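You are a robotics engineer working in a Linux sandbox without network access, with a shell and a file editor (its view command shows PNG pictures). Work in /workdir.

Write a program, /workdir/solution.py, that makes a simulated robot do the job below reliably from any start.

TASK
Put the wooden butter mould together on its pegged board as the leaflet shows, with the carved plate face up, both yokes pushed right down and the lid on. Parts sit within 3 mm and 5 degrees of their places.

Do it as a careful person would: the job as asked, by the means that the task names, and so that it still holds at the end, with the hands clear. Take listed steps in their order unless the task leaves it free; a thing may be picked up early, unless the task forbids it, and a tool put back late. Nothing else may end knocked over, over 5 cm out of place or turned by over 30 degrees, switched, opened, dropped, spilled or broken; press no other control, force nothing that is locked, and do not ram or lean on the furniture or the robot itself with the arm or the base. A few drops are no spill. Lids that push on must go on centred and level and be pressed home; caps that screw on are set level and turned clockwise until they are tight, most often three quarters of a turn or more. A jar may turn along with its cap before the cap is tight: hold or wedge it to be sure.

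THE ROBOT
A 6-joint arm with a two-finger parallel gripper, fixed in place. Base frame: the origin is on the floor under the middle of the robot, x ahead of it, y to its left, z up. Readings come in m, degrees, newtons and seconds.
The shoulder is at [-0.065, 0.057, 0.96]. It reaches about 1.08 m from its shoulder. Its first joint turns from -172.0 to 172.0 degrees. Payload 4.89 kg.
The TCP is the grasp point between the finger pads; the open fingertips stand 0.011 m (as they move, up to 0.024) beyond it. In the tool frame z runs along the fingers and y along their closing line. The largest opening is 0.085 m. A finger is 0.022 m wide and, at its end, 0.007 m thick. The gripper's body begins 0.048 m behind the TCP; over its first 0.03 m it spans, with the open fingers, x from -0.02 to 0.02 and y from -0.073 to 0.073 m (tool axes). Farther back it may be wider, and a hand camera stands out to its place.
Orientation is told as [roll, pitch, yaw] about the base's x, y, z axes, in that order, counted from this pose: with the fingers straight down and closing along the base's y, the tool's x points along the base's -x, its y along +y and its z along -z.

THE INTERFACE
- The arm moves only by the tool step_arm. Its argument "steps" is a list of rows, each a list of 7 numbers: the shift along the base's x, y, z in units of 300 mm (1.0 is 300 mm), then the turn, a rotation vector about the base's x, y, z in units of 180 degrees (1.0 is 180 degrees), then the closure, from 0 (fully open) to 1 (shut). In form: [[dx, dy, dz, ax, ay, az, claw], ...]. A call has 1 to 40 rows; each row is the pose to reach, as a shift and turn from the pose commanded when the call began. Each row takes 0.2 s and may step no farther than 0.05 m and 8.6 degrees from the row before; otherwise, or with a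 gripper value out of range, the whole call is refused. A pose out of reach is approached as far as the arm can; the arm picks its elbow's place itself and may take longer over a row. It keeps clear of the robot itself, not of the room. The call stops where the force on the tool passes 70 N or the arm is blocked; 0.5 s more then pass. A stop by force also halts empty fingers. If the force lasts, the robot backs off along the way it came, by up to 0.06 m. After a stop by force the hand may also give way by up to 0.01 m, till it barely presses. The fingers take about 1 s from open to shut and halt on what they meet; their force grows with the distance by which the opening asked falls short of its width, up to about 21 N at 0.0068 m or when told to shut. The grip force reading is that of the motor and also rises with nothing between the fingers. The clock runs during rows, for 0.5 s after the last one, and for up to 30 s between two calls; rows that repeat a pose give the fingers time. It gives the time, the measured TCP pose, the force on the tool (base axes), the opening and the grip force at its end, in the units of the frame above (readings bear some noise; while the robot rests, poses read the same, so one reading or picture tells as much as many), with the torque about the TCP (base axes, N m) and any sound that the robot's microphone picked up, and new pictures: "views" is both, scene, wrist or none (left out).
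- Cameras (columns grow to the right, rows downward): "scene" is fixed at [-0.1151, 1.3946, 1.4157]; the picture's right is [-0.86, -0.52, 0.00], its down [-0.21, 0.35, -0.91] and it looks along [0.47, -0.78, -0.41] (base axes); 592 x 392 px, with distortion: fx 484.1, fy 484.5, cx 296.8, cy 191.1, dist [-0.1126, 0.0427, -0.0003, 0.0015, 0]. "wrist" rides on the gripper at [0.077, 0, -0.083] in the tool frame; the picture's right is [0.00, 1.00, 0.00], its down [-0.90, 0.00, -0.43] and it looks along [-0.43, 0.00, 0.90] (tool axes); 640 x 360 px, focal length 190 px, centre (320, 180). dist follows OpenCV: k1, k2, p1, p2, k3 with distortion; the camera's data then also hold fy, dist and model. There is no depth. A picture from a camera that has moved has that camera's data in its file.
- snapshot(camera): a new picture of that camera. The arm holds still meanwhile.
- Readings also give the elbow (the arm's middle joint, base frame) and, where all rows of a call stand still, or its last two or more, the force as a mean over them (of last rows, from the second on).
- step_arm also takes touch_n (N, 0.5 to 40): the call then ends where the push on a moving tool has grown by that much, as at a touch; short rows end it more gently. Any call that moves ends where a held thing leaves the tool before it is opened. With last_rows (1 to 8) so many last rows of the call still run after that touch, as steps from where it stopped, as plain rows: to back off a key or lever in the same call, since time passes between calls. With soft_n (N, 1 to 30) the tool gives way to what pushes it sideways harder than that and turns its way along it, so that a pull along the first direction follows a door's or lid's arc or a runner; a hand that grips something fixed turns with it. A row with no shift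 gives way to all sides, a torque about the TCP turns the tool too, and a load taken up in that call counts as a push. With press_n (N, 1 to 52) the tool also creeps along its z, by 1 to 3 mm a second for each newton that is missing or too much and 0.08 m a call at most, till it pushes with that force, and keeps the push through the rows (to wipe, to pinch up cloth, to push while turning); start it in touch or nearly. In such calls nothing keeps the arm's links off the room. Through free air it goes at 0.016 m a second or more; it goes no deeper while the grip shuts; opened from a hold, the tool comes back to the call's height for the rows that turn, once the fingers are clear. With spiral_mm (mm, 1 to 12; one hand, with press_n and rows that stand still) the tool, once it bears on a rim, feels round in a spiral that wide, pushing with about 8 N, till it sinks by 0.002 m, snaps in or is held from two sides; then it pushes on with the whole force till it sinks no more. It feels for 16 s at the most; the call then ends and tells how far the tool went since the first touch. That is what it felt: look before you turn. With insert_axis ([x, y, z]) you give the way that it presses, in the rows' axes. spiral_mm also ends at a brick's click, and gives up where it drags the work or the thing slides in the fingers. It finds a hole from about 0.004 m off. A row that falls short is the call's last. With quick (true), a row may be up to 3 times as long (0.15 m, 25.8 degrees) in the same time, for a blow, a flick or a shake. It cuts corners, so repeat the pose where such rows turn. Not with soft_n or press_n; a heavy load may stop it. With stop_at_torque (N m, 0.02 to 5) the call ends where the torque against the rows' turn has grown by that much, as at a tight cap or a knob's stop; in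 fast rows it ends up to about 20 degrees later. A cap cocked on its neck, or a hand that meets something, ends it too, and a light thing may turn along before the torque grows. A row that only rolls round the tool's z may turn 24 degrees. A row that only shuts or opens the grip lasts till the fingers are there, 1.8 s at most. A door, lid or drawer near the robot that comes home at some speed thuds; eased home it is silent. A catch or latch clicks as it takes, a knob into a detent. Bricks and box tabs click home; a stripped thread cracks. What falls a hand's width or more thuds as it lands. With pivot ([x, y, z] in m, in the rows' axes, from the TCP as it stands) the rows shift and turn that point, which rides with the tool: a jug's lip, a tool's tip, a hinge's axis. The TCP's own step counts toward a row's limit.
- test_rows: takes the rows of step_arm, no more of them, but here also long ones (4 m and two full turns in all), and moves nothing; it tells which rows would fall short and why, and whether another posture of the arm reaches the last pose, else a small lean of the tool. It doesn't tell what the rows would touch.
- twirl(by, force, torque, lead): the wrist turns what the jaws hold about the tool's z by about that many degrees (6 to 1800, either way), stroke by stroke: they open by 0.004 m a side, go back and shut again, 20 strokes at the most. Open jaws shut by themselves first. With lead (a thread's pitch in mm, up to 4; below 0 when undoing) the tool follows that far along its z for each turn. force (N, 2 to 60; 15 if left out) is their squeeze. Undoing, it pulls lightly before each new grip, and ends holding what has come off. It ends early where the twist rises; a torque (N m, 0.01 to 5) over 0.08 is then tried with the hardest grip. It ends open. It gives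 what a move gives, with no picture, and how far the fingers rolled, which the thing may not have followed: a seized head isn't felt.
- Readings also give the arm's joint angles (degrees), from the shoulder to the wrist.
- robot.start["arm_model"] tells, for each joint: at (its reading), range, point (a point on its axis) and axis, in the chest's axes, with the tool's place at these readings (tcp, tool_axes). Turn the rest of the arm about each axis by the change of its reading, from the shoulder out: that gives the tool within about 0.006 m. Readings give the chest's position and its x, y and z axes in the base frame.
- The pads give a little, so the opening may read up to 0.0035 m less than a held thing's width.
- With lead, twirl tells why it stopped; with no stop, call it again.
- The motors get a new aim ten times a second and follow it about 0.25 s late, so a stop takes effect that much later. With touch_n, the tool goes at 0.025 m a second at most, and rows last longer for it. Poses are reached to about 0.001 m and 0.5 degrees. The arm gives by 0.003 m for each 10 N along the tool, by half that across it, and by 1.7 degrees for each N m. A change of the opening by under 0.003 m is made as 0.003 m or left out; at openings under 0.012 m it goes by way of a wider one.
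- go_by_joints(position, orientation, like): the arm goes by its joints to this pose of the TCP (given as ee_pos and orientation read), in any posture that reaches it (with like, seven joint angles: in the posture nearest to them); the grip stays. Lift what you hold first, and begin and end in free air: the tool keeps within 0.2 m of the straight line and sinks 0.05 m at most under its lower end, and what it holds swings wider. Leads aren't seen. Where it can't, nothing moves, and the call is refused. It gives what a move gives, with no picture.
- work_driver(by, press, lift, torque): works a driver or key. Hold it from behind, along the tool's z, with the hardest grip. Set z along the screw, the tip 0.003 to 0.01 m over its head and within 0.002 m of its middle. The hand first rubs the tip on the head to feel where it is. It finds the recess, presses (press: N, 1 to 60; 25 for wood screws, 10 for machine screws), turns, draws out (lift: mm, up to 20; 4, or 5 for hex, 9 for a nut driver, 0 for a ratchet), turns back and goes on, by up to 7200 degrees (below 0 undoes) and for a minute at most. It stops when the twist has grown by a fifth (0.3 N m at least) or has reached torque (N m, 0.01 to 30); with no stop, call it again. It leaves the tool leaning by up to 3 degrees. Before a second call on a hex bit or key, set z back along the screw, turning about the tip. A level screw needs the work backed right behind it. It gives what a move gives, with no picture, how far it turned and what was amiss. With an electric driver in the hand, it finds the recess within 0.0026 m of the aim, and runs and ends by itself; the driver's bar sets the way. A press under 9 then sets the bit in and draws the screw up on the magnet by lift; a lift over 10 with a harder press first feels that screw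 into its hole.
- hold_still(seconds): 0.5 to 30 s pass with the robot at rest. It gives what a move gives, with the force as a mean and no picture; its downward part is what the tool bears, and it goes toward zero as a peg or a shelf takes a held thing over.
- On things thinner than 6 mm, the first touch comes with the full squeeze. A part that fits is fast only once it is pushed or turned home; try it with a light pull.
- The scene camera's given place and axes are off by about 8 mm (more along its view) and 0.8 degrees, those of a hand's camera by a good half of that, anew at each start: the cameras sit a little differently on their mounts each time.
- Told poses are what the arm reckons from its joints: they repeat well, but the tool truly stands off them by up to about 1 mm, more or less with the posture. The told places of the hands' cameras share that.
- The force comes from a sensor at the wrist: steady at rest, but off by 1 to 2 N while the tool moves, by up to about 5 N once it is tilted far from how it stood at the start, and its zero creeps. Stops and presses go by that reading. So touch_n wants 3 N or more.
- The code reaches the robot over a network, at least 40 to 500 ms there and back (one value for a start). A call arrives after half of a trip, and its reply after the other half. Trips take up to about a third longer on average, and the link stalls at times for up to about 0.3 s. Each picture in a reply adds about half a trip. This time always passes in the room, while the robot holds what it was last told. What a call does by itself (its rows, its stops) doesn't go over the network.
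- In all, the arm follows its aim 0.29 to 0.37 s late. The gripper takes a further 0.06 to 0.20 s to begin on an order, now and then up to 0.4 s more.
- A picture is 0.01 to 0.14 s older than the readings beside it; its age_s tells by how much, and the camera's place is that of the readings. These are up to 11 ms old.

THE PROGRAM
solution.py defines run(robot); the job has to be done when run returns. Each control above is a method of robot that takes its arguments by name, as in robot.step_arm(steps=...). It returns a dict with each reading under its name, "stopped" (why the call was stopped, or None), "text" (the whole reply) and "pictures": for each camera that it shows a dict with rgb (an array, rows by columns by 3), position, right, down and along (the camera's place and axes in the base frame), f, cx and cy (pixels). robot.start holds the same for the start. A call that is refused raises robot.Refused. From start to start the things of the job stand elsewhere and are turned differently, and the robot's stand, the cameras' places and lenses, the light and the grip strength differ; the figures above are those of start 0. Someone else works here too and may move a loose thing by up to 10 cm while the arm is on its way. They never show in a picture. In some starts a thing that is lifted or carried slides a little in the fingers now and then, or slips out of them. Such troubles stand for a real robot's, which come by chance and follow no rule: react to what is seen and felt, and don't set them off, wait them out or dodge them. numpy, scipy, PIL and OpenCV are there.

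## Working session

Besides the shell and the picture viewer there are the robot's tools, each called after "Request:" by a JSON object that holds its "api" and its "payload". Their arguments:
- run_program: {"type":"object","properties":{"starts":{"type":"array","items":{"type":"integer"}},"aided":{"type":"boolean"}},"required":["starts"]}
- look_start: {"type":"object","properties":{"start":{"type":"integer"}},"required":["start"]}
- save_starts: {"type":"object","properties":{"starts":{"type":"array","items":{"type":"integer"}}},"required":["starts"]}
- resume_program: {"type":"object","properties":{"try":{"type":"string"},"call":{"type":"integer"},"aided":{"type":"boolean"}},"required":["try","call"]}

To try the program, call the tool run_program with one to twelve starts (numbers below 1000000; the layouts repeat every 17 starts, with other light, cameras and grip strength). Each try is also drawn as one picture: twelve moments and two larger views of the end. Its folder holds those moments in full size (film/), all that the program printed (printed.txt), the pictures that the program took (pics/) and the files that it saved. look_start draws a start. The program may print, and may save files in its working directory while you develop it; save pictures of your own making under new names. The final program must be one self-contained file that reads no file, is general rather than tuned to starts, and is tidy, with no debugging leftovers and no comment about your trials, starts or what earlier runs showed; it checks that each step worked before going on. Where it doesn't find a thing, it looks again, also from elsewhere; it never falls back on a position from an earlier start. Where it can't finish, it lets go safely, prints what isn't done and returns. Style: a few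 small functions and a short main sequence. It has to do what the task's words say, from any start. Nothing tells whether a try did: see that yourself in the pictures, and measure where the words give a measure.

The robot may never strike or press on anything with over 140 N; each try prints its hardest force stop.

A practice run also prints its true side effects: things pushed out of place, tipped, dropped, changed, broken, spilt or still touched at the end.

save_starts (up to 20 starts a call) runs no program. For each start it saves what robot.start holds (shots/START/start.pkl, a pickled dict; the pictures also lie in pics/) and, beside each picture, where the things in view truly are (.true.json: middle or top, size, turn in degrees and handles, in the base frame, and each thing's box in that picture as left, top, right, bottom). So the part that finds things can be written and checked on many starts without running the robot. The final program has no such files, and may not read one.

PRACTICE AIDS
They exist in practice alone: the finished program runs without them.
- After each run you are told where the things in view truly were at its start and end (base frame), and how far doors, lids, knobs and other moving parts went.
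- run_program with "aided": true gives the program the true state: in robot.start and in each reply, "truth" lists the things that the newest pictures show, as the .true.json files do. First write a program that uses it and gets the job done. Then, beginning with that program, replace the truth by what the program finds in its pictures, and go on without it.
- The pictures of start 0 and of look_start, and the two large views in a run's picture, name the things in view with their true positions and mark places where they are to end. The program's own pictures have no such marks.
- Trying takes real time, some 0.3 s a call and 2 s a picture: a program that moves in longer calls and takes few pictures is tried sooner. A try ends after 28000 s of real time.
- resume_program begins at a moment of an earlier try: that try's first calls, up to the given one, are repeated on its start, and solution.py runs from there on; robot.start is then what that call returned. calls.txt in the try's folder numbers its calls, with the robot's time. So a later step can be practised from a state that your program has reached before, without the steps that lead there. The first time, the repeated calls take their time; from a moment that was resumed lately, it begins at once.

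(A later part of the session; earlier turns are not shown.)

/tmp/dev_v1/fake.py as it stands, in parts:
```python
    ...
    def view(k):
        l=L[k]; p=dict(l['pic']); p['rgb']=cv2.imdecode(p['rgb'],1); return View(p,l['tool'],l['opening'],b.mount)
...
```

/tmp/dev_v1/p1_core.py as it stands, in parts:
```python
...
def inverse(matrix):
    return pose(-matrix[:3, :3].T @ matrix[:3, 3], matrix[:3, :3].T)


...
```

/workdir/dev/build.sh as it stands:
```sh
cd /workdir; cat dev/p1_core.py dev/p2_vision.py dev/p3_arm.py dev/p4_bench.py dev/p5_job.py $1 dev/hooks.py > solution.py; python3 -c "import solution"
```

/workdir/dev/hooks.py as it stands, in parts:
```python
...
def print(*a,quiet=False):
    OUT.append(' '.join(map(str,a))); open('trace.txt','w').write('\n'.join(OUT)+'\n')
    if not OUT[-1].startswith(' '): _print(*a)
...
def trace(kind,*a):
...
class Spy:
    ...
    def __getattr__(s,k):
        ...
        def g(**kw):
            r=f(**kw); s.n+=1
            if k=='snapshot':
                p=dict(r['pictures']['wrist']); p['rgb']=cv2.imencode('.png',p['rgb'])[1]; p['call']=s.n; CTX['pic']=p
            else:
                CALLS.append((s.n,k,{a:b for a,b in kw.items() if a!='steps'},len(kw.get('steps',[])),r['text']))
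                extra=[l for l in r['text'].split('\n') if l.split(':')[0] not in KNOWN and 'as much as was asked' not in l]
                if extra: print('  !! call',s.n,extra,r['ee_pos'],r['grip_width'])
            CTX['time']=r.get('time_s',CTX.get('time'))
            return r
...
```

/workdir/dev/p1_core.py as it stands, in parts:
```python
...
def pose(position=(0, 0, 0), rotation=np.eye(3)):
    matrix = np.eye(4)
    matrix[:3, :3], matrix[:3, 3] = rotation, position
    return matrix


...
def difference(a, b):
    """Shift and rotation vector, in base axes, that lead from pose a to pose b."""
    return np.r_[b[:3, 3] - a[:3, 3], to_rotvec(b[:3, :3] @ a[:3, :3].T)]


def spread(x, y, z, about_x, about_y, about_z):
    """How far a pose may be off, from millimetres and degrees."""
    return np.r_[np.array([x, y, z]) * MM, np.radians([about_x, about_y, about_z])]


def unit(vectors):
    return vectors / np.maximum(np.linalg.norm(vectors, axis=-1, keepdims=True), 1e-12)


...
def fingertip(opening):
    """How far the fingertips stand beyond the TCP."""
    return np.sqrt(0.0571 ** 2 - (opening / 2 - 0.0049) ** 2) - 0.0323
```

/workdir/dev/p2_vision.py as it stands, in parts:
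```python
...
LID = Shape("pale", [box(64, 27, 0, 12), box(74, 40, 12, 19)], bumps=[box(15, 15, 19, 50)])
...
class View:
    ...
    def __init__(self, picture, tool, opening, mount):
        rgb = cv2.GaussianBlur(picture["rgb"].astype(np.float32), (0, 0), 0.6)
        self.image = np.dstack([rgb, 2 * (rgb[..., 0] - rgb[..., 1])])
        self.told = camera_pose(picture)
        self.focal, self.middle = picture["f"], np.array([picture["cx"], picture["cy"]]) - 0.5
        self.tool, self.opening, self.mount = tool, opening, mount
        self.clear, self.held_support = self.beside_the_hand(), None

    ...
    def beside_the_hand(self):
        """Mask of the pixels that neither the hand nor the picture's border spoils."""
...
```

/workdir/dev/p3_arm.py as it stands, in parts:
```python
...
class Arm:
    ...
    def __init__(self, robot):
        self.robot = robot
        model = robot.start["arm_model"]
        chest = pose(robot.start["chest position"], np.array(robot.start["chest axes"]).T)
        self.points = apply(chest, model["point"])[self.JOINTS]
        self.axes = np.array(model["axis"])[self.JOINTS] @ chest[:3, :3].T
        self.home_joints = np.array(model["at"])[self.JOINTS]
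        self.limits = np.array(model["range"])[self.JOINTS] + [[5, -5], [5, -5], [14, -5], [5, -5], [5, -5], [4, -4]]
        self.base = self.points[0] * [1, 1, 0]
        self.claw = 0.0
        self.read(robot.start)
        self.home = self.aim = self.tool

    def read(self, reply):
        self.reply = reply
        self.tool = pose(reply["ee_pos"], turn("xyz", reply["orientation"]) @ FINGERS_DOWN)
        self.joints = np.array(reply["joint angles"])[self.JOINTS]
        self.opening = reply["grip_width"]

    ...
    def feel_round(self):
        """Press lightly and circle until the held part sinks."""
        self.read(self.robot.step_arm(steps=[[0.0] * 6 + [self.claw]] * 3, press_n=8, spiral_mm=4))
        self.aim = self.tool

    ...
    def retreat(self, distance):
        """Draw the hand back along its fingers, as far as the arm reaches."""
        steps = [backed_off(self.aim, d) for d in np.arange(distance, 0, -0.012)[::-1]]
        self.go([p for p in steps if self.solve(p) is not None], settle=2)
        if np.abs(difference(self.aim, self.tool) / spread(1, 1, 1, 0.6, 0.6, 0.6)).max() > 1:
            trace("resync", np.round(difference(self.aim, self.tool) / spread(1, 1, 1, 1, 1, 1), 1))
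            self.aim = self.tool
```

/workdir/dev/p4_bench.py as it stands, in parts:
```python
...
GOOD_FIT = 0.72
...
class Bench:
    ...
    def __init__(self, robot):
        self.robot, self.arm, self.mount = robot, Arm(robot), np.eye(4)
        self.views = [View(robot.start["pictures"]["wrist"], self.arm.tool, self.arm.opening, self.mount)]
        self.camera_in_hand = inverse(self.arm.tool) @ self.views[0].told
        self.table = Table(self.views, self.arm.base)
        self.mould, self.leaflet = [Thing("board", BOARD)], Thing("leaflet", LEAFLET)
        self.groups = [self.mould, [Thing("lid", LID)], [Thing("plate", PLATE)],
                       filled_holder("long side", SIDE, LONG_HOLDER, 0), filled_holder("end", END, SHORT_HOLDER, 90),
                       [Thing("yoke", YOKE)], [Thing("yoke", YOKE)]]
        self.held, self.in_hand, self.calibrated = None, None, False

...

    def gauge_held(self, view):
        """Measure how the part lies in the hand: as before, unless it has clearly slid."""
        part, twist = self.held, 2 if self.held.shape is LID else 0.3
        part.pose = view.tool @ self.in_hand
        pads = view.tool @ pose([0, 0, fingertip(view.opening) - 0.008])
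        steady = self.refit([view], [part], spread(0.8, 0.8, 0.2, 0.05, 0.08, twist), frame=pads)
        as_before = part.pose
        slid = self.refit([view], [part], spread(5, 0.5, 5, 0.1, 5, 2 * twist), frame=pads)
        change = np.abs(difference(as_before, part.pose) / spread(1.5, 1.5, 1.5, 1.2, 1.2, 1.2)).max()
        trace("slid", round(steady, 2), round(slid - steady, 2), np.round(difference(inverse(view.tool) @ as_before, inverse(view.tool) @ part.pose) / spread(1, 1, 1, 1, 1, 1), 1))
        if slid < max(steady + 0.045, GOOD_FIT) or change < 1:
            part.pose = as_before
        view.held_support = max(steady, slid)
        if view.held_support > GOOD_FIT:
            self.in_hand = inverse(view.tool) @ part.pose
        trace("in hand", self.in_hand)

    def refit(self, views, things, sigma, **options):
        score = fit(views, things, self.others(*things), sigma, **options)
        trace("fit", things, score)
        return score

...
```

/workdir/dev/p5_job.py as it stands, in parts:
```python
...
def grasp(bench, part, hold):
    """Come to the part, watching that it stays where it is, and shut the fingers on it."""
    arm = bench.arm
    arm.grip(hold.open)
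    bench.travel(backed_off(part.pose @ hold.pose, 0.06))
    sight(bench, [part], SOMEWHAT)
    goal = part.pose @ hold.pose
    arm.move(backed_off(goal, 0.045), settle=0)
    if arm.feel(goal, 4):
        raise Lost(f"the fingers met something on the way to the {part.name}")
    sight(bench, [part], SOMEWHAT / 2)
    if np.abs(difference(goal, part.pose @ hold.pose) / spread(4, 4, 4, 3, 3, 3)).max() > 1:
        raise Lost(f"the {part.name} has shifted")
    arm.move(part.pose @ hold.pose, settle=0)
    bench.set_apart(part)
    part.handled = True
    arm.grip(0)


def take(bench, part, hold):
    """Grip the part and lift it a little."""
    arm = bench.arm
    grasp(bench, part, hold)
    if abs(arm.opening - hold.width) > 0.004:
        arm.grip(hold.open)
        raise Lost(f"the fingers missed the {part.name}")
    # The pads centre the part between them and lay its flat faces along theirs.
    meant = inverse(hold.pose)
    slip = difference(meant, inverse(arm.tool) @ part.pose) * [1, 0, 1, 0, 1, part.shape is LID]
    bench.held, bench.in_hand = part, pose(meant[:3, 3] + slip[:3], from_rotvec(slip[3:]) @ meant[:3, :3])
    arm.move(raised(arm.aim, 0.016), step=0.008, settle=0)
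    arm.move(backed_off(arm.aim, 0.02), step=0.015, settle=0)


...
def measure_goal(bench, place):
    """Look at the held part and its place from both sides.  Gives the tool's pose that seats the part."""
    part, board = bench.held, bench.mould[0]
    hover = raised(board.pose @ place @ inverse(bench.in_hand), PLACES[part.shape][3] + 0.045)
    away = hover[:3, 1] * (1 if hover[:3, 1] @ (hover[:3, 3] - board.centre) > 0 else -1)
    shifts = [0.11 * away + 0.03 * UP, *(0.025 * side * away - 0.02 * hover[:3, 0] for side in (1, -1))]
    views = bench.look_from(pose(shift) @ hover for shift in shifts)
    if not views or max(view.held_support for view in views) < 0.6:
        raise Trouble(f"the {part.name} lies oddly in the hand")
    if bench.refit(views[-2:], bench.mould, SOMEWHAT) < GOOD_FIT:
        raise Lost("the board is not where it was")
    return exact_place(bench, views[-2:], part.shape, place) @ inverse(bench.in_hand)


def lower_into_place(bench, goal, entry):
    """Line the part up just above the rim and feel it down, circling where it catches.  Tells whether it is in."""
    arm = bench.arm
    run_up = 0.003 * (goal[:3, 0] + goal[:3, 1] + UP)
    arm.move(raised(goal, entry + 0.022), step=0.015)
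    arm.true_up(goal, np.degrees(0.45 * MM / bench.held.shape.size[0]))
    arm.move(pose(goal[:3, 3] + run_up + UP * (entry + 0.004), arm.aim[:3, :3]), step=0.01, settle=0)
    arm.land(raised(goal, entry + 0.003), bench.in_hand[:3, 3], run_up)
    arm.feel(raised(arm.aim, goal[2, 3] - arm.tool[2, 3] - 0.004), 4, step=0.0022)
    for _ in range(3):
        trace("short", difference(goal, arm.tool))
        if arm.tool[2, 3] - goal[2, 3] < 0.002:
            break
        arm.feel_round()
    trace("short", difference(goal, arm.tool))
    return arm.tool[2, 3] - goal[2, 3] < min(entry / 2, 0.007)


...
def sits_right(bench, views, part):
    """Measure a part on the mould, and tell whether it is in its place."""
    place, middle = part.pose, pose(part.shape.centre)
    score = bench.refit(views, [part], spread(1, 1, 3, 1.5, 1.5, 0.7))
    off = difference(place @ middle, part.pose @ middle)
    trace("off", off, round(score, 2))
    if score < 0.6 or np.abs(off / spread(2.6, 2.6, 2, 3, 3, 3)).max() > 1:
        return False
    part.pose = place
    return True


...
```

Request:
{"api": "run_program", "payload": {"starts": [18,19,22,23]}}

```text
start 18: the program ran to its end; ended at 588 s after 334 calls; force stops 0; side effects: none; picture: runs/014_start18/film.png
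truly, at the start (base frame, m): mould board middle [0.564, 0.219, 0.755], turned -11.0 degrees; carved plate middle [0.658, -0.104, 0.748], turned 38.0 degrees; long mould side middle [0.683, 0.532, 0.786], turned -89.0 degrees; short mould end middle [0.684, 0.066, 0.781], turned -103.0 degrees; locking yoke middle [0.812, 0.592, 0.759], turned -1.0 degrees; long mould side middle [0.741, 0.533, 0.786], turned 91.0 degrees; short mould end middle [0.671, 0.01, 0.781], turned -103.0 degrees; locking yoke middle [0.563, 0.41, 0.759], turned -159.0 degrees; mould lid middle [0.38, -0.006, 0.765], turned -110.0 degrees; short draining holder middle [0.677, 0.038, 0.751], turned -103.0 degrees
truly, at the end (base frame, m): mould board middle [0.565, 0.22, 0.755], turned -11.0 degrees; long mould side middle [0.573, 0.253, 0.788], turned 169.0 degrees; locking yoke middle [0.658, 0.202, 0.819], turned -12.0 degrees; long mould side middle [0.559, 0.187, 0.788], turned -11.0 degrees; short mould end middle [0.496, 0.234, 0.793], turned -12.0 degrees; locking yoke middle [0.474, 0.238, 0.819], turned 168.0 degrees; mould lid middle [0.565, 0.22, 0.837], turned -11.0 degrees; short draining holder middle [0.677, 0.038, 0.751], turned -103.0 degrees; long draining holder middle [0.712, 0.532, 0.751], turned -89.0 degrees
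Setback: the arm stopped short (stopped in row 2: the held thing left the tool; the commanded pose is now the measured one).
missing 0
calls 334 pictures 82 robot time 588.4 cpu 27

start 19: the program ran to its end; ended at 527 s after 290 calls; force stops 0; side effects: none; picture: runs/014_start19/film.png
truly, at the start (base frame, m): mould board middle [0.526, 0.165, 0.755], turned 4.0 degrees; carved plate middle [0.933, -0.067, 0.748], turned 121.0 degrees; long mould side middle [0.731, 0.4, 0.786], turned -103.0 degrees; short mould end middle [0.775, -0.007, 0.781], turned -86.0 degrees; locking yoke middle [0.607, 0.578, 0.759], turned -124.0 degrees; long mould side middle [0.787, 0.387, 0.786], turned 77.0 degrees; short mould end middle [0.779, -0.065, 0.781], turned -86.0 degrees; locking yoke middle [0.571, 0.358, 0.759], turned -113.0 degrees; mould lid middle [0.619, -0.05, 0.765], turned -83.0 degrees; short draining holder middle [0.777, -0.036, 0.751], turned -86.0 degrees
truly, at the end (base frame, m): mould board middle [0.526, 0.165, 0.755], turned 3.0 degrees; long mould side middle [0.524, 0.199, 0.788], turned -177.0 degrees; short mould end middle [0.455, 0.16, 0.793], turned 3.0 degrees; locking yoke middle [0.619, 0.169, 0.819], turned 3.0 degrees; long mould side middle [0.528, 0.131, 0.788], turned 3.0 degrees; locking yoke middle [0.432, 0.16, 0.819], turned 3.0 degrees; mould lid middle [0.527, 0.164, 0.837], turned 3.0 degrees; short draining holder middle [0.777, -0.036, 0.751], turned -86.0 degrees; long draining holder middle [0.759, 0.394, 0.751], turned -103.0 degrees
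missing 0
calls 290 pictures 71 robot time 527.3 cpu 23

start 22: the program ran to its end; ended at 496 s after 295 calls; force stops 0; side effects: none; picture: runs/014_start22/film.png
truly, at the start (base frame, m): mould board middle [0.67, 0.144, 0.755], turned 4.0 degrees; carved plate middle [0.639, -0.298, 0.748], turned -166.0 degrees; long mould side middle [0.765, 0.396, 0.786], turned -80.0 degrees; short mould end middle [0.745, -0.04, 0.781], turned -92.0 degrees; locking yoke middle [0.629, 0.517, 0.759], turned 100.0 degrees; long mould side middle [0.822, 0.406, 0.786], turned 100.0 degrees; short mould end middle [0.743, -0.098, 0.781], turned -92.0 degrees; locking yoke middle [0.614, 0.334, 0.759], turned 78.0 degrees; mould lid middle [0.582, -0.102, 0.765], turned -9.0 degrees
truly, at the end (base frame, m): mould board middle [0.669, 0.144, 0.755], turned 4.0 degrees; long mould side middle [0.667, 0.178, 0.788], turned -176.0 degrees; short mould end middle [0.599, 0.138, 0.793], turned -176.0 degrees; locking yoke middle [0.576, 0.138, 0.819], turned 4.0 degrees; long mould side middle [0.672, 0.11, 0.788], turned 4.0 degrees; locking yoke middle [0.764, 0.15, 0.819], turned 4.0 degrees; mould lid middle [0.671, 0.145, 0.837], turned 4.0 degrees; short draining holder middle [0.744, -0.069, 0.751], turned -92.0 degrees; long draining holder middle [0.793, 0.401, 0.751], turned -80.0 degrees; butter mould leaflet middle [1.03, 0.189, 0.873], turned -99.0 degrees
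missing 0
calls 295 pictures 71 robot time 496.4 cpu 24

start 23: the program ran to its end; ended at 566 s after 301 calls; force stops 0; side effects: none; picture: runs/014_start23/film.png
truly, at the start (base frame, m): mould board middle [0.508, 0.518, 0.755], turned 144.0 degrees; carved plate middle [0.763, 0.216, 0.748], turned -96.0 degrees; long mould side middle [0.279, 0.75, 0.786], turned -43.0 degrees; short mould end middle [0.694, 0.435, 0.781], turned -51.0 degrees; locking yoke middle [0.148, 0.662, 0.759], turned -31.0 degrees; long mould side middle [0.319, 0.792, 0.786], turned 137.0 degrees; short mould end middle [0.73, 0.39, 0.781], turned -51.0 degrees; locking yoke middle [0.285, 0.452, 0.759], turned 57.0 degrees; mould lid middle [0.535, 0.249, 0.765], turned 141.0 degrees; long draining holder middle [0.299, 0.771, 0.751], turned -43.0 degrees
truly, at the end (base frame, m): mould board middle [0.507, 0.52, 0.755], turned 144.0 degrees; long mould side middle [0.527, 0.548, 0.788], turned 144.0 degrees; short mould end middle [0.45, 0.562, 0.793], turned -36.0 degrees; locking yoke middle [0.43, 0.575, 0.819], turned -35.0 degrees; long mould side middle [0.487, 0.492, 0.788], turned -36.0 degrees; short mould end middle [0.565, 0.479, 0.793], turned -36.0 degrees; locking yoke middle [0.583, 0.465, 0.819], turned 144.0 degrees; mould lid middle [0.506, 0.521, 0.837], turned 144.0 degrees; short draining holder middle [0.712, 0.413, 0.751], turned -51.0 degrees; butter mould leaflet middle [0.746, 0.688, 0.873], turned -56.0 degrees; long draining holder middle [0.299, 0.771, 0.751], turned -43.0 degrees
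missing 0
calls 301 pictures 81 robot time 565.9 cpu 32
```

```bash
cd /workdir; cat > dev/brief.sh <<'E'
for d in "$@"; do echo "=== $d"; grep -v -e ' fit ' -e creep -e yaw $d/trace.txt | python3 -c "
import sys,re
out=[];last=None
for l in sys.stdin:
    l=l.strip()
    if l.startswith('slid'):
        m=l.split(); 
        if float(m[2])>0.04 or float(m[1])<0.75: out.append('<'+re.sub(r' +',' ',l)+'>')
        continue
    if l.startswith('in hand'): last=l; continue
    if l.startswith('short'):
        l=l[:l.index(']')+1]
        if out and out[-1]==l: continue
        if last: out.append(last); last=None
    if l.startswith('local'): l=re.sub(r' +',' ',l)
    if l.startswith('pressed'): l=l[:l.index(']')+1]
    if l.startswith('off'): l+='\n'
    if l.startswith('!!'): l='\n'+l[:200]+'\n'
    if l.startswith('Setback'): l+='\n'
    out.append(l)
print(' | '.join(out).replace('\n | ','\n'))
"; done
E
sh dev/brief.sh runs/014_start*
```

```text
=== runs/014_start18
local 0.98 [ 0. 0. -0.01 0. 0. -0. ] | in hand [-0.69, -0.05, 24.68] [0.0, 0.15, 0.21] | short [0.2, 0.0, -0.4] | off -0.19 0.30 -0.25 -0.13 0.05 -0.11 0.95
<slid 0.79 0.07 [-0.1 0.1 1.6 0. -0.2 -0. ]> | local 0.95 [-0.24 0.07 -0.07 0. 0. -0.01] | in hand [-1.06, 0.05, 73.79] [-0.01, 0.11, -0.02] | short [0.2, 0.1, -1.4] | off 0.06 -0.29 -0.33 -0.03 -0.10 -0.05 0.88
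<slid 0.7 0.15 [-0.3 -0.2 5.6 -0. -0.7 -0.1]> | local 0.81 [-0.28 -0.1 -0.13 0. 0. 0.03] | in hand [-1.74, -0.0, 77.56] [-0.01, -0.75, -0.01] | short [-0.4, 0.3, 0.1] | off 0.36 0.26 -0.22 -0.01 0.02 0.07 0.94
off -0.07 -0.35 -0.30 -0.04 -0.06 -0.03 0.91
local 0.88 [ 0.29 -0.46 -0.03 0. 0. 0. ] | local 0.91 [-0.61 -0.27 -0.04 0. 0. -0. ] | in hand [-0.92, 0.02, 66.22] [0.01, 0.0, 0.0] | short [-0.3, 0.0, -0.9] | off 0.47 -1.10 -0.42 0.32 -0.43 -0.02 0.95
local 0.94 [ 0.06 -0.42 0.01 0. 0. 0. ] | local 0.88 [-0.11 -0.41 0.02 0. 0. 0. ] | in hand [0.29, -0.04, 66.64] [0.0, 0.0, -0.0] | short [-0.1, -0.3, 0.4] | off 0.34 -0.04 -0.43 -0.01 0.06 -0.08 0.97
off 0.55 -0.99 -0.34 0.00 -0.58 0.01 0.96
local 0.91 [ 0.43 -0.58 -0.02 0. 0. -0. ] | local 0.91 [-0.42 -0.13 -0.01 0. 0. -0. ] | in hand [-1.48, -0.18, 50.53] [0.0, -0.11, 0.11] | short [-0.3, -0.1, 11.7] | 
!! call 210 ['the tool went since the first touch: [-0.0023, 0.0003, -0.0121]', 'stopped in row 3: it sank and bears again, or is held from two sides; the commanded pose is now the measured one'] [0.4
short [-0.3, 2.1, -0.5] | pressed [-0.3, -0.6, -0.4] | off -0.37 -0.23 -0.36 -0.14 -0.26 -0.50 0.93

!! call 249 ['stopped in row 2: the held thing left the tool; the commanded pose is now the measured one'] [0.6011, -0.1998, 0.8258] 0.0
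Setback: the arm stopped short (stopped in row 2: the held thing left the tool; the commanded pose is now the measured one).
local 0.88 [-0.48 -0.16 -0. 0. 0. 0. ] | local 0.83 [ 0.4 0.27 -0.01 0. 0. -0. ] | in hand [-0.35, 0.23, 51.5] [0.0, 0.0, -0.27] | short [-0.3, 0.2, 11.6] | 
!! call 290 ['the tool went since the first touch: [0.0009, 0.0018, -0.012]', 'stopped in row 3: it sank and bears again, or is held from two sides; the commanded pose is now the measured one'] [0.658
short [-1.9, -0.3, -0.4] | pressed [-0.3, -0.4, -0.3] | off 0.56 0.49 0.14 -0.26 -0.92 -0.31 0.9
off 0.31 -0.11 -0.32 -0.21 -0.26 -0.51 0.93
<slid 0.77 0.19 [ 0.4 -0.7 -1.6 0. 1. -0.2]> | in hand [-1.51, 0.68, 51.28] [0.01, 0.93, 0.29] | short [-0.3, -0.3, 1.7] | pressed [-0.8, 0.3, -0.1] | off -0.28 -0.21 0.21 0.04 -0.11 0.35 0.78
off 0.50 0.60 0.13 -0.22 -0.55 -0.30 0.88
off 0.19 0.04 -0.43 -0.04 -0.26 -0.49 0.93
missing 0 | calls 334 pictures 82 robot time 588.4 cpu 27
=== runs/014_start19
local 0.98 [0. 0.01 0.01 0. 0. 0. ] | in hand [1.15, -0.43, 24.4] [0.0, -0.32, 0.12] | short [-0.1, 0.2, -0.6] | off 0.15 0.24 -0.33 0.20 -0.28 0.10 0.96
local 0.95 [-0.1 -0.07 -0.02 0. 0. -0.01] | in hand [-0.31, -0.04, 72.04] [0.0, -0.2, -0.18] | short [-0.3, -0.1, 0.0] | off 0.11 -0.22 -0.03 0.01 0.13 -0.03 0.93
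<slid 0.88 0.05 [-0. 0.1 1.9 0. -0.2 -0. ]> | local 0.89 [-0.16 0.13 0.22 0. 0. 0.05] | in hand [-0.65, -0.24, 73.48] [0.0, 0.33, -0.05] | short [-0.4, 0.2, -1.7] | off 0.29 -0.06 -0.14 -0.02 0.08 -0.02 0.88
off -0.04 -0.17 0.01 -0.11 0.07 -0.01 0.93
local 0.91 [-0.17 -0.13 -0. 0. 0. -0. ] | local 0.92 [ 0.56 -0.02 -0.02 0. 0. -0. ] | in hand [-0.54, -0.52, 66.78] [-0.0, -0.0, -0.04] | short [0.2, 0.1, -0.1] | off 0.11 -0.36 -0.17 -0.16 -0.36 0.18 0.96
local 0.88 [ 0.13 0.15 -0.01 0. 0. -0. ] | local 0.95 [ 0.05 0.03 0. 0. 0. -0. ] | in hand [-0.82, -0.41, 66.76] [0.01, 0.0, -0.03] | short [0.1, -0.6, -0.0] | off 0.08 -0.65 -0.01 0.55 -0.21 0.11 0.95
off 0.14 -0.61 -0.16 0.36 -0.26 0.10 0.96
local 0.89 [-0.11 -0.18 0. 0. 0. 0. ] | local 0.84 [ 0.04 -0.22 0.01 0. 0. 0. ] | in hand [0.45, -0.49, 50.6] [-0.0, 0.01, -0.01] | short [0.2, -0.2, 12.6] | 
!! call 213 ['the tool went since the first touch: [0.0, 0.0007, -0.012]', 'stopped in row 3: it sank and bears again, or is held from two sides; the commanded pose is now the measured one'] [0.432, 0
short [-0.6, -0.3, 0.3] | pressed [-0.2, -0.7, -0.3] | off -0.20 0.20 -0.02 -0.11 -0.06 -0.57 0.93
local 0.87 [-0.44 0.26 -0.01 0. 0. 0. ] | local 0.97 [-0.4 0.04 0.01 0. 0. 0. ] | in hand [0.18, -0.44, 50.84] [-0.0, 0.01, -0.06] | short [-0.1, -0.1, 11.4] | 
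!! call 246 ['the tool went since the first touch: [-0.0002, -0.0005, -0.0119]', 'stopped in row 3: it sank and bears again, or is held from two sides; the commanded pose is now the measured one'] [0.
short [0.4, 0.1, -0.3] | pressed [0.1, -0.3, -0.7] | off -0.03 -0.34 -0.10 0.05 -1.03 -0.24 0.9
off -0.13 0.33 -0.43 -0.28 -0.22 -0.11 0.93
<slid 0.81 0.1 [-0.3 -0.6 1.2 0. -1.1 -0.1]> | <slid 0.85 0.09 [-0.2 0.2 0.8 -0. -0.7 0.1]> | in hand [0.96, -0.34, 53.38] [0.0, 0.07, 0.05] | short [-0.5, -0.0, 0.1] | pressed [0.3, 0.1, -0.7] | off 0.75 -0.25 0.40 -0.04 -0.17 0.19 0.75
off 0.03 -0.34 -0.14 0.03 -0.81 -0.28 0.91
off -0.19 0.40 -0.39 -0.07 -0.18 -0.15 0.94
missing 0 | calls 290 pictures 71 robot time 527.3 cpu 23
=== runs/014_start22
local 0.98 [ 0. 0.04 -0.02 0. 0. 0.01] | in hand [-0.07, -0.37, 24.3] [0.0, -0.08, 0.1] | short [-0.2, -0.0, -0.5] | off 0.30 0.00 -0.19 0.01 0.13 -0.02 0.91
<slid 0.89 0.05 [-0.2 0.1 1.4 0. -0.4 0. ]> | local 0.95 [-0.04 -0.06 -0. 0. 0. -0.01] | in hand [-0.3, -0.29, 72.26] [-0.0, -0.11, -0.07] | short [-0.3, 0.0, 0.2] | off 0.12 -0.42 0.07 -0.39 -0.09 -0.09 0.93
local 0.88 [0.03 0.17 0.25 0. 0. 0.08] | in hand [0.19, -0.23, 71.59] [-0.0, 0.11, -0.04] | short [0.0, 0.4, 0.0] | off 0.08 -0.28 -0.22 0.04 0.02 -0.09 0.9
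off 0.14 -0.32 0.00 -0.31 0.00 -0.08 0.92
<slid 0.87 0.05 [-0.7 -0. 1.7 -0. 0.1 -0. ]> | local 0.93 [-0.16 -0.01 -0.02 0. 0. -0. ] | local 0.89 [ 0.17 0. -0.01 0. 0. -0. ] | in hand [-1.33, -0.62, 68.18] [-0.02, 0.23, -0.08] | short [-0.3, 0.3, -1.5] | off 0.50 0.75 0.16 -0.25 -0.20 -0.03 0.96
local 0.96 [-0.18 0.12 -0.01 0. 0. -0. ] | local 0.92 [-0.05 0.1 0.03 0. 0. 0. ] | in hand [-0.47, -0.63, 67.01] [-0.0, -0.1, -0.05] | short [0.3, -0.0, 0.7] | off 0.01 -0.53 0.58 0.10 -0.29 -0.12 0.92
off 0.58 0.87 -0.05 0.03 -0.47 -0.04 0.94
local 0.98 [-0.46 -0.01 -0.03 0. 0. 0. ] | local 0.87 [ 0.08 0.03 -0.01 0. 0. 0. ] | in hand [-0.17, -0.45, 50.97] [-0.0, 0.09, -0.04] | short [0.1, -0.1, 0.2] | resync [-0.1  1.2 -0.3  0.  -0.1 -0.2] | pressed [-0.5, 0.1, -0.6] | off 0.30 -0.69 0.02 0.09 -0.05 -0.47 0.93
local 0.96 [-0.19 0. 0.02 0. 0. 0. ] | local 0.87 [-0.14 0.18 0.01 0. 0. 0. ] | in hand [0.57, -0.55, 49.71] [-0.01, 0.2, 0.05] | short [-0.0, 0.0, 12.3] | 
!! call 251 ['the tool went since the first touch: [-0.0017, -0.0005, -0.0121]', 'stopped in row 3: it sank and bears again, or is held from two sides; the commanded pose is now the measured one'] [0.
short [-0.2, -1.9, 0.3] | pressed [0.3, 0.6, 0.1] | off 0.12 -0.68 0.10 0.42 -0.48 0.47 0.92
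off 0.11 0.01 -0.21 0.10 0.15 0.21 0.94
<slid 0.76 0.19 [-0.2 0.4 1.2 -0. -0.7 0.1]> | <slid 0.72 0.18 [-0.3 -0.6 1.6 0. -1.1 -0.1]> | in hand [0.16, -0.9, 54.27] [0.01, -1.06, -0.01] | short [-0.5, -0.1, -0.9] | pressed [-0.3, 0.0, -0.5] | off 0.61 0.58 0.57 0.18 -0.04 0.10 0.77
off -0.07 -0.92 0.23 0.29 -0.80 0.49 0.92
off 0.04 -0.03 -0.20 0.11 -0.03 0.10 0.92
resync [-0.1 -0.  -1.   0.  -0.2 -0.2] | missing 0 | calls 295 pictures 71 robot time 496.4 cpu 24
=== runs/014_start23
local 0.97 [-0. 0.01 0.03 0. 0. -0.01] | in hand [-0.75, 0.61, 25.03] [-0.0, -0.06, -0.12] | short [0.2, -0.1, -0.3] | off -0.35 0.21 -0.33 0.29 -0.25 -0.01 0.95
local 0.94 [-0.65 -0.02 -0.01 0. 0. -0. ] | in hand [-0.8, 0.28, 71.71] [-0.0, 0.11, -0.04] | short [0.2, 0.1, -0.5] | off -0.14 -0.15 -0.44 -0.01 -0.03 0.03 0.88
local 0.88 [-0.63 -0.04 -0.01 0. 0. 0.03] | in hand [-0.77, 0.39, 71.72] [-0.01, -0.02, -0.07] | short [0.0, -0.2, -0.7] | off 0.02 -0.13 -0.02 -0.05 0.20 0.12 0.91
off -0.24 0.04 -0.28 0.04 -0.08 -0.05 0.87
<slid 0.74 0.03 [-0.4 -0. 1.4 0. 0.4 0. ]> | local 0.9 [-0.1 -0.22 -0.01 0. 0. 0. ] | local 0.83 [-0.08 0.01 -0.03 0. 0. 0. ] | in hand [-1.19, 0.86, 67.15] [0.0, 0.1, 0.09] | short [-0.4, -0.1, -0.3] | off 0.02 -0.98 0.19 0.05 -0.37 -0.16 0.92
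<slid 0.91 0.07 [-1.3 0.1 0.7 -0. -0.7 0. ]> | <slid 0.85 0.06 [-0.4 -0. 0.8 -0. -0.8 -0. ]> | local 0.95 [-0.04 -0.04 -0. 0. 0. -0. ] | local 0.9 [ 0.04 -0.23 -0.01 0. 0. -0. ] | in hand [-1.04, 0.72, 66.98] [-0.0, 0.0, 0.05] | short [-0.3, 0.3, 0.5] | off -0.34 -0.76 0.26 -0.06 -0.14 0.05 0.96
off 0.34 0.06 0.31 -0.23 -0.11 -0.15 0.96
local 0.9 [ 0.34 -0.17 -0. 0. 0. 0. ] | local 0.86 [-0.08 0.13 -0.02 0. 0. 0. ] | in hand [-0.22, 0.76, 50.85] [0.0, -0.11, -0.17] | short [0.1, -0.3, 11.7] | 
!! call 224 ['the tool went since the first touch: [-0.0022, 0.0011, -0.012]', 'stopped in row 3: it sank and bears again, or is held from two sides; the commanded pose is now the measured one'] [0.43
short [0.2, 2.1, -0.7] | pressed [-0.7, 0.2, -0.6] | off -0.07 0.18 -0.06 -0.10 0.12 0.20 0.92
local 0.92 [-0.35 0.01 -0.02 0. 0. -0. ] | local 0.84 [ 0.4 -0.12 -0.01 0. 0. 0. ] | in hand [-0.77, 0.82, 50.2] [0.01, -0.09, -0.24] | short [-0.5, -0.0, 11.7] | 
!! call 257 ['the tool went since the first touch: [-0.0019, 0.0009, -0.012]', 'stopped in row 3: it sank and bears again, or is held from two sides; the commanded pose is now the measured one'] [0.58
short [-0.1, 2.3, -0.3] | pressed [-0.5, -0.7, -0.6] | off 0.05 -0.31 -0.40 0.03 -0.02 0.17 0.88
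off -0.01 0.20 0.14 0.01 0.11 0.21 0.9
<slid 0.89 0.05 [-0.2 -0.1 0.5 0. -0.7 -0.1]> | in hand [-0.55, 0.52, 53.67] [-0.0, -0.15, 0.02] | short [0.1, 0.2, 0.2] | pressed [-0.1, 1.0, -0.3] | off -0.27 0.11 0.19 0.66 -0.28 -0.00 0.91
off -0.19 -0.12 -0.01 -0.39 -0.53 -0.09 0.88
off -0.01 -0.08 0.16 -0.02 0.09 0.14 0.92
missing 0 | calls 301 pictures 81 robot time 565.9 cpu 32
```

```bash
cd /workdir; for s in 18 19 22 23; do echo == $s; grep -e slid -e short -e Setback runs/014_start$s/trace.txt | python3 -c "
import sys,re
o=[]
for l in sys.stdin:
    l=l.strip()
    if l.startswith('slid'):
        m=re.findall(r'-?[\d.]+',l); o.append(f'{m[0]}+{m[1]} x{m[2]} z{m[4]} p{m[6]}')
    elif o: print(' | '.join(o), '=>', l[:24]); o=[]
"; done
```

```text
== 18
0.91+0.0 x-0.1 z0.3 p-0.3 | 0.95+-0.0 x-0.1 z0.3 p-0.3 | 0.95+0.0 x-0.1 z0.4 p-0.5 => short [0.2, 0.0, -0.4] [
0.95+0.01 x-0.1 z1.2 p-0.1 | 0.88+0.01 x-0.3 z1. p-0.3 | 0.79+0.07 x-0.1 z1.6 p-0.2 => short [0.2, 0.1, -1.4] [
0.95+0.01 x-0. z1.1 p-0. | 0.93+0.02 x-0.2 z0.9 p-0.2 | 0.7+0.15 x-0.3 z5.6 p-0.7 => short [-0.4, 0.3, 0.1] [
0.91+0.0 x-0.7 z0.4 p-0.2 | 0.89+-0.0 x-0.3 z0.3 p-0.1 | 0.81+-0.0 x-0.2 z0.3 p-0. => short [-0.3, 0.0, -0.9] 
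0.89+0.03 x-0.9 z0.5 p-0.7 | 0.89+0.03 x-1.1 z0.8 p-0.4 | 0.84+0.01 x-0.9 z0.6 p-0.4 => short [-0.1, -0.3, 0.4] 
0.96+0.0 x-0.2 z0.4 p0.1 | 0.94+0.0 x-0.2 z0.6 p-0. | 0.91+0.0 x-0.2 z0.5 p-0. => short [-0.3, -0.1, 11.7]
0.95+0.0 x-0.7 z0.5 p-0.7 => Setback: the arm stopped
0.96+-0.0 x-0.1 z0.2 p-0. | 0.92+0.0 x-0. z0.2 p-0.1 | 0.93+0.0 x-0. z0.2 p0. => short [-0.3, 0.2, 11.6] 
0.96+0.0 x-0.1 z-0.1 p-0.2 | 0.77+0.19 x0.4 z-1.6 p1. | 0.92+0.01 x-0. z-0. p-0.1 => short [-0.3, -0.3, 1.7] 
== 19
0.9+0.01 x-0.1 z0.4 p-0.4 | 0.95+-0.0 x-0.1 z0.2 p-0.2 | 0.91+0.01 x-0. z0.1 p-0.1 => short [-0.1, 0.2, -0.6] 
0.95+0.01 x0. z1. p-0.1 | 0.94+0.02 x0. z1.4 p-0.1 | 0.92+-0.0 x-0. z1.1 p-0.2 => short [-0.3, -0.1, 0.0] 
0.95+0.01 x-0.3 z0.8 p-0.4 | 0.88+0.03 x-0.1 z1. p-0.1 | 0.88+0.05 x-0. z1.9 p-0.2 => short [-0.4, 0.2, -1.7] 
0.92+0.0 x-0.3 z0. p-0.1 | 0.8+0.0 x-0.1 z0.2 p0.3 | 0.75+0.0 x-0.2 z0.2 p-0.3 => short [0.2, 0.1, -0.1] [
0.91+0.0 x-0.8 z0.4 p-0.3 | 0.86+-0.0 x-0.8 z0.9 p-0.4 | 0.84+0.0 x-1.1 z0.8 p-0.6 => short [0.1, -0.6, -0.0] 
0.96+-0.02 x-0.3 z0.7 p-0.9 | 0.93+-0.02 x-0.1 z0.1 p0.2 | 0.91+-0.0 x-0. z0.1 p0.2 => short [0.2, -0.2, 12.6] 
0.96+0.0 x-0. z0.1 p0.1 | 0.94+0.0 x0.2 z-0.2 p0.3 | 0.91+-0.01 x0.1 z-0.1 p0.3 => short [-0.1, -0.1, 11.4]
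0.96+0.0 x-0. z0.3 p-0.3 | 0.81+0.1 x-0.3 z1.2 p-1.1 | 0.85+0.09 x-0.2 z0.8 p-0.7 => short [-0.5, -0.0, 0.1] 
== 22
0.95+0.0 x-0.1 z0.3 p-0.1 | 0.94+0.0 x-0. z0.2 p-0.2 | 0.94+0.01 x-0. z0.2 p-0.3 => short [-0.2, -0.0, -0.5]
0.94+0.01 x-0.4 z-0.2 p-0.4 | 0.93+0.03 x-0.4 z1.4 p-0.6 | 0.89+0.05 x-0.2 z1.4 p-0.4 => short [-0.3, 0.0, 0.2] [
0.94+0.01 x-0.2 z0.6 p-0.3 | 0.87+0.01 x-0.1 z0.7 p-0.2 | 0.88+0.02 x-0.2 z0.9 p-0.3 => short [0.0, 0.4, 0.0] [0
0.96+0.02 x-0.8 z0.8 p-0. | 0.87+0.05 x-0.7 z1.7 p0.1 | 0.89+0.0 x-0.1 z0.1 p0.1 => short [-0.3, 0.3, -1.5] 
0.97+0.01 x-0.6 z0.9 p-0.7 | 0.91+0.01 x-0.4 z0.8 p-0.7 | 0.95+-0.0 x-0.3 z1.3 p0.3 => short [0.3, -0.0, 0.7] [
0.98+0.0 x-0.3 z0.7 p-0.2 | 0.83+0.01 x-0.8 z1.2 p-0.8 | 0.97+0.0 x-0.3 z0.6 p-0.3 => short [0.1, -0.1, 0.2] [
0.97+0.0 x-0.2 z0.4 p-0.3 | 0.97+0.0 x-0.2 z0.4 p-0.2 | 0.88+0.0 x-0.2 z0.4 p-0.2 => short [-0.0, 0.0, 12.3] 
0.92+0.0 x0. z0.3 p0.1 | 0.76+0.19 x-0.2 z1.2 p-0.7 | 0.72+0.18 x-0.3 z1.6 p-1.1 => short [-0.5, -0.1, -0.9]
== 23
0.92+0.04 x-0.1 z0.4 p-0.5 | 0.94+0.03 x-0. z0.2 p-0.3 | 0.94+0.03 x-0. z0.2 p-0.2 => short [0.2, -0.1, -0.3] 
0.94+0.01 x-0.6 z-0.6 p-0.5 | 0.92+0.01 x-0.5 z-0.2 p-0.5 | 0.85+0.01 x-0.4 z-0.4 p-0.3 => short [0.2, 0.1, -0.5] [
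0.95+0.0 x-0.2 z0.1 p-0.2 | 0.93+-0.0 x-0.4 z0. p-0.4 | 0.91+0.0 x-0.3 z0.6 p-0.3 => short [0.0, -0.2, -0.7] 
0.95+0.02 x-0.7 z0.6 p0.3 | 0.74+0.03 x-0.4 z1.4 p0.4 | 0.75+0.04 x-0.1 z1.1 p0.4 => short [-0.4, -0.1, -0.3]
0.91+0.07 x-1.3 z0.7 p-0.7 | 0.81+0.04 x0.5 z-4.1 p-0.6 | 0.85+0.06 x-0.4 z0.8 p-0.8 => short [-0.3, 0.3, 0.5] [
0.92+0.0 x-0.2 z0.3 p-0.3 | 0.86+0.0 x-0.3 z0.6 p-0.1 | 0.89+0.0 x-0.4 z0.6 p-0.3 => short [0.1, -0.3, 11.7] 
0.94+0.01 x-0.3 z0.8 p-0.1 | 0.9+0.0 x-0.3 z0.7 p-0.1 | 0.94+0.0 x-0.3 z0.8 p-0.2 => short [-0.5, -0.0, 11.7]
0.93+0.0 x-0.1 z0.2 p-0.5 | 0.93+0.0 x-0.1 z-0.1 p-0.4 | 0.89+0.05 x-0.2 z0.5 p-0.7 => short [0.1, 0.2, 0.2] [0
```

```bash
cd /workdir; cat > dev/ed.py <<'E'
def sub(path,old,new):
    path='/workdir/dev/'+path
    s=open(path).read(); assert s.count(old)==1,(path,old,s.count(old)); open(path,'w').write(s.replace(old,new))
def between(path,a,b,new):
    path='/workdir/dev/'+path
    s=open(path).read(); assert s.count(a)==1,(a,s.count(a)); i=s.index(a); j=s.index(b,i+1) if b else len(s); open(path,'w').write(s[:i]+new+s[j:])
E
python3 - <<'E'
import sys; sys.path.insert(0,'dev')
from ed import *
between('p4_bench.py','    def gauge_held','    def refit','''    def gauge_held(self, view):
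        """Measure how the part lies in the hand.  The clearest picture counts, unless the part has since slid."""
        part, twist = self.held, 2 if self.held.shape is LID else 0.3
        part.pose = view.tool @ self.in_hand
        pads = view.tool @ pose([0, 0, fingertip(view.opening) - 0.008])
        steady = self.refit([view], [part], spread(0.8, 0.8, 0.2, 0.05, 0.08, twist), frame=pads)
        unmoved = part.pose
        slid = self.refit([view], [part], spread(5, 0.5, 5, 0.1, 5, 2 * twist), frame=pads)
        trace("slid", round(steady, 2), round(slid - steady, 2), np.round(difference(inverse(view.tool) @ unmoved, inverse(view.tool) @ part.pose) / spread(1, 1, 1, 1, 1, 1), 1))
        far = exceeds(difference(unmoved, part.pose), spread(2.3, 2.3, 2.3, 2, 2, 2))
        if slid > max(steady + 0.06, GOOD_FIT if far else self.held_fit):
            self.in_hand, self.held_fit = inverse(view.tool) @ part.pose, slid
        elif steady > self.held_fit or steady < 0.5:
            self.in_hand, self.held_fit = inverse(view.tool) @ unmoved, steady
        part.pose = view.tool @ self.in_hand
        trace("in hand", self.in_hand)

''')
sub('p4_bench.py','self.held, self.in_hand, self.calibrated = None, None, False','self.held, self.in_hand, self.held_fit, self.calibrated = None, None, 0.0, False')
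sub('p2_vision.py','self.clear, self.held_support = self.beside_the_hand(), None','self.clear = self.beside_the_hand()')
sub('p1_core.py','def unit(','''def exceeds(motion, limits):
    return bool((np.abs(motion) > limits).any())


def unit(''')
sub('p3_arm.py','np.abs(difference(self.aim, self.tool) / spread(1, 1, 1, 0.6, 0.6, 0.6)).max() > 1','exceeds(difference(self.aim, self.tool), spread(1.3, 1.3, 1.3, 0.7, 0.7, 0.7))')
sub('p5_job.py','np.abs(difference(goal, part.pose @ hold.pose) / spread(4, 4, 4, 3, 3, 3)).max() > 1','exceeds(difference(goal, part.pose @ hold.pose), spread(4, 4, 4, 3, 3, 3))')
sub('p5_job.py','np.abs(off / spread(2.6, 2.6, 2, 3, 3, 3)).max() > 1','exceeds(off, spread(2.6, 2.6, 2, 3, 3, 3))')
sub('p5_job.py','max(view.held_support for view in views) < 0.6','bench.held_fit < 0.6')
sub('p5_job.py','''    bench.held, bench.in_hand = part, pose(''','''    bench.held, bench.held_fit = part, 0.0
    bench.in_hand = pose(''')
sub('p5_job.py','''    for _ in range(3):
        trace("short", difference(goal, arm.tool))
        if arm.tool[2, 3] - goal[2, 3] < 0.002:
            break
        arm.feel_round()
    trace("short", difference(goal, arm.tool))
''','''    trace("short", difference(goal, arm.tool))
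    while arm.tool[2, 3] - goal[2, 3] > 0.002 and arm.feel_round() > 0.002:
        pass
    trace("short", difference(goal, arm.tool))
''')
sub('p3_arm.py','''        """Press lightly and circle until the held part sinks."""
''','''        """Press lightly and circle until the held part sinks.  Gives how far it sank."""
        height = self.tool[2, 3]
''')
sub('p3_arm.py','''        self.aim = self.tool

    def true_up''','''        self.aim = self.tool
        return height - self.tool[2, 3]

    def true_up''')
sub('hooks.py',"and 'as much as was asked' not in l]","and 'as much as was asked' not in l and 'since the first touch' not in l and 'sank and bears' not in l]")
E
sh dev/build.sh; grep -oh '"carved plate"[^}]*"tilt": [0-9]*' shots/*/pics/*scene.true.json | grep -o '"tilt.*' | sort | uniq -c
```

```text
     17 "tilt": 0
```

Request:
{"api": "run_program", "payload": {"starts": [24,25,26,27,28]}}

```text
start 24: the program ran to its end; ended at 1046 s after 489 calls; force stops 0; side effects: none; picture: runs/015_start24/film.png
truly, at the start (base frame, m): mould board middle [0.56, -0.268, 0.755], turned -19.0 degrees; carved plate middle [0.8, -0.703, 0.748], turned -101.0 degrees; long mould side middle [0.709, -0.024, 0.786], turned -89.0 degrees; short mould end middle [0.724, -0.425, 0.781], turned -84.0 degrees; locking yoke middle [0.592, 0.108, 0.759], turned 92.0 degrees; long mould side middle [0.767, -0.023, 0.786], turned 91.0 degrees; short mould end middle [0.731, -0.482, 0.781], turned -84.0 degrees; locking yoke middle [0.562, -0.012, 0.759], turned -90.0 degrees; mould lid middle [0.477, -0.492, 0.765], turned -47.0 degrees
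truly, at the end (base frame, m): mould board middle [0.559, -0.263, 0.755], turned -20.0 degrees; carved plate middle [0.559, -0.263, 0.77], turned -20.0 degrees; long mould side middle [0.547, -0.297, 0.788], turned -20.0 degrees; short mould end middle [0.492, -0.239, 0.793], turned 161.0 degrees; locking yoke middle [0.469, -0.237, 0.825], turned -20.0 degrees; long mould side middle [0.57, -0.231, 0.788], turned 160.0 degrees; short mould end middle [0.626, -0.287, 0.793], turned 161.0 degrees; locking yoke middle [0.645, -0.3, 0.825], turned 160.0 degrees; mould lid middle [0.477, -0.492, 0.765], turned -47.0 degrees; long draining holder middle [0.738, -0.023, 0.751], turned -89.0 degrees
Setback: the yoke does not sit right.
Setback: the yoke does not sit right.
Setback: the next part is not in sight.
Setback: the next part is not in sight.
Setback: the next part is not in sight.
Setback: the next part is not in sight.
Setback: the next part is not in sight.
missing 3
calls 489 pictures 168 robot time 1045.8 cpu 180

start 25: the program ran to its end; ended at 338 s after 162 calls; force stops 0; side effects: none; picture: runs/015_start25/film.png
truly, at the start (base frame, m): mould board middle [0.723, -0.072, 0.755], turned 14.0 degrees; carved plate middle [0.759, -0.396, 0.748], turned 74.0 degrees; long mould side middle [0.804, 0.243, 0.786], turned -76.0 degrees; short mould end middle [0.768, -0.221, 0.781], turned -89.0 degrees; locking yoke middle [0.576, 0.228, 0.759], turned 103.0 degrees; long mould side middle [0.86, 0.257, 0.786], turned 104.0 degrees; short mould end middle [0.769, -0.279, 0.781], turned -89.0 degrees; locking yoke middle [0.663, 0.12, 0.759], turned 39.0 degrees; mould lid middle [0.492, -0.328, 0.765], turned -103.0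 degrees
truly, at the end (base frame, m): mould board middle [0.723, -0.072, 0.755], turned 14.0 degrees; carved plate middle [0.759, -0.396, 0.748], turned 74.0 degrees; long mould side middle [0.804, 0.243, 0.786], turned -76.0 degrees; short mould end middle [0.768, -0.221, 0.781], turned -89.0 degrees; locking yoke middle [0.576, 0.228, 0.759], turned 103.0 degrees; long mould side middle [0.86, 0.257, 0.786], turned 104.0 degrees; short mould end middle [0.769, -0.279, 0.781], turned -89.0 degrees; locking yoke middle [0.663, 0.12, 0.759], turned 39.0 degrees; mould lid middle [0.492, -0.328, 0.765], turned -103.0 degrees; short draining holder middle [0.768, -0.25, 0.751], turned -89.0 degrees; butter mould leaflet middle [1.085, -0.082, 0.873], turned -86.0 degrees
Setback: the plate has shifted.
Setback: the plate has shifted.
Setback: the plate has shifted.
Setback: the plate has shifted.
Setback: the plate has shifted.
Setback: the plate has shifted.
Setback: the plate has shifted.
missing 8
calls 162 pictures 65 robot time 337.5 cpu 23

start 26: the program ran to its end; ended at 557 s after 319 calls; force stops 0; side effects: none; picture: runs/015_start26/film.png
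truly, at the start (base frame, m): mould board middle [0.565, 0.238, 0.755], turned 160.0 degrees; carved plate middle [0.647, -0.227, 0.748], turned 173.0 degrees; long mould side middle [0.692, 0.558, 0.786], turned -93.0 degrees; short mould end middle [0.802, 0.059, 0.781], turned -130.0 degrees; locking yoke middle [0.427, 0.486, 0.759], turned 27.0 degrees; long mould side middle [0.75, 0.555, 0.786], turned 87.0 degrees; short mould end middle [0.765, 0.014, 0.781], turned -130.0 degrees; locking yoke middle [0.589, 0.508, 0.759], turned 11.0 degrees; mould lid middle [0.602, 0.03, 0.765], turned -3.0 degrees; short draining holder middle [0.783, 0.037, 0.751], turned -130.0 degrees
truly, at the end (base frame, m): mould board middle [0.565, 0.237, 0.755], turned 160.0 degrees; long mould side middle [0.577, 0.269, 0.788], turned 160.0 degrees; locking yoke middle [0.654, 0.204, 0.819], turned -20.0 degrees; long mould side middle [0.554, 0.205, 0.788], turned -20.0 degrees; locking yoke middle [0.477, 0.269, 0.819], turned -20.0 degrees; mould lid middle [0.566, 0.237, 0.837], turned -20.0 degrees; short draining holder middle [0.783, 0.036, 0.751], turned -130.0 degrees; long draining holder middle [0.721, 0.557, 0.751], turned -93.0 degrees
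Setback: the plate is not where it was.
missing 0
calls 319 pictures 78 robot time 556.9 cpu 25

start 27: the program ran to its end; ended at 521 s after 286 calls; force stops 0; side effects: none; picture: runs/015_start27/film.png
truly, at the start (base frame, m): mould board middle [0.574, 0.249, 0.755], turned -39.0 degrees; carved plate middle [0.747, -0.181, 0.748], turned 163.0 degrees; long mould side middle [0.709, 0.553, 0.786], turned -110.0 degrees; short mould end middle [0.745, 0.073, 0.781], turned -83.0 degrees; locking yoke middle [0.477, 0.558, 0.759], turned 11.0 degrees; long mould side middle [0.763, 0.533, 0.786], turned 70.0 degrees; short mould end middle [0.752, 0.016, 0.781], turned -83.0 degrees; locking yoke middle [0.522, 0.453, 0.759], turned -62.0 degrees; mould lid middle [0.599, -0.016, 0.765], turned 139.0 degrees; short draining holder middle [0.748, 0.044, 0.751], turned -83.0 degrees
truly, at the end (base frame, m): mould board middle [0.577, 0.249, 0.755], turned -39.0 degrees; long mould side middle [0.598, 0.276, 0.788], turned 141.0 degrees; short mould end middle [0.521, 0.293, 0.793], turned -39.0 degrees; locking yoke middle [0.65, 0.19, 0.819], turned -39.0 degrees; long mould side middle [0.555, 0.222, 0.788], turned -39.0 degrees; locking yoke middle [0.504, 0.308, 0.819], turned -39.0 degrees; mould lid middle [0.577, 0.249, 0.837], turned 141.0 degrees; short draining holder middle [0.748, 0.044, 0.751], turned -83.0 degrees; butter mould leaflet middle [0.954, 0.195, 0.873], turned -93.0 degrees; long draining holder middle [0.736, 0.543, 0.751], turned -110.0 degrees
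missing 0
calls 286 pictures 71 robot time 520.8 cpu 23

start 28: the program ran to its end; ended at 575 s after 318 calls; force stops 0; side effects: none; picture: runs/015_start28/film.png
truly, at the start (base frame, m): mould board middle [0.624, 0.359, 0.755], turned -3.0 degrees; carved plate middle [1.014, 0.151, 0.748], turned -28.0 degrees; long mould side middle [0.416, 0.608, 0.786], turned -36.0 degrees; short mould end middle [0.829, 0.269, 0.781], turned -80.0 degrees; locking yoke middle [0.288, 0.558, 0.759], turned 24.0 degrees; long mould side middle [0.45, 0.655, 0.786], turned 144.0 degrees; short mould end middle [0.839, 0.212, 0.781], turned -80.0 degrees; locking yoke middle [0.321, 0.365, 0.759], turned -29.0 degrees; mould lid middle [0.737, 0.064, 0.765], turned 153.0 degrees; short draining holder middle [0.834, 0.24, 0.751], turned -80.0 degrees
truly, at the end (base frame, m): mould board middle [0.623, 0.36, 0.755], turned -3.0 degrees; long mould side middle [0.621, 0.326, 0.788], turned -3.0 degrees; short mould end middle [0.552, 0.363, 0.793], turned -3.0 degrees; locking yoke middle [0.717, 0.355, 0.819], turned -3.0 degrees; long mould side middle [0.625, 0.394, 0.788], turned 177.0 degrees; short mould end middle [0.694, 0.356, 0.793], turned -3.0 degrees; locking yoke middle [0.529, 0.365, 0.819], turned -3.0 degrees; mould lid middle [0.622, 0.361, 0.837], turned 177.0 degrees; short draining holder middle [0.834, 0.24, 0.751], turned -80.0 degrees; butter mould leaflet middle [0.919, 0.524, 0.873], turned -44.0 degrees; long draining holder middle [0.433, 0.631, 0.751], turned -36.0 degrees
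missing 0
calls 318 pictures 74 robot time 575.2 cpu 28
```

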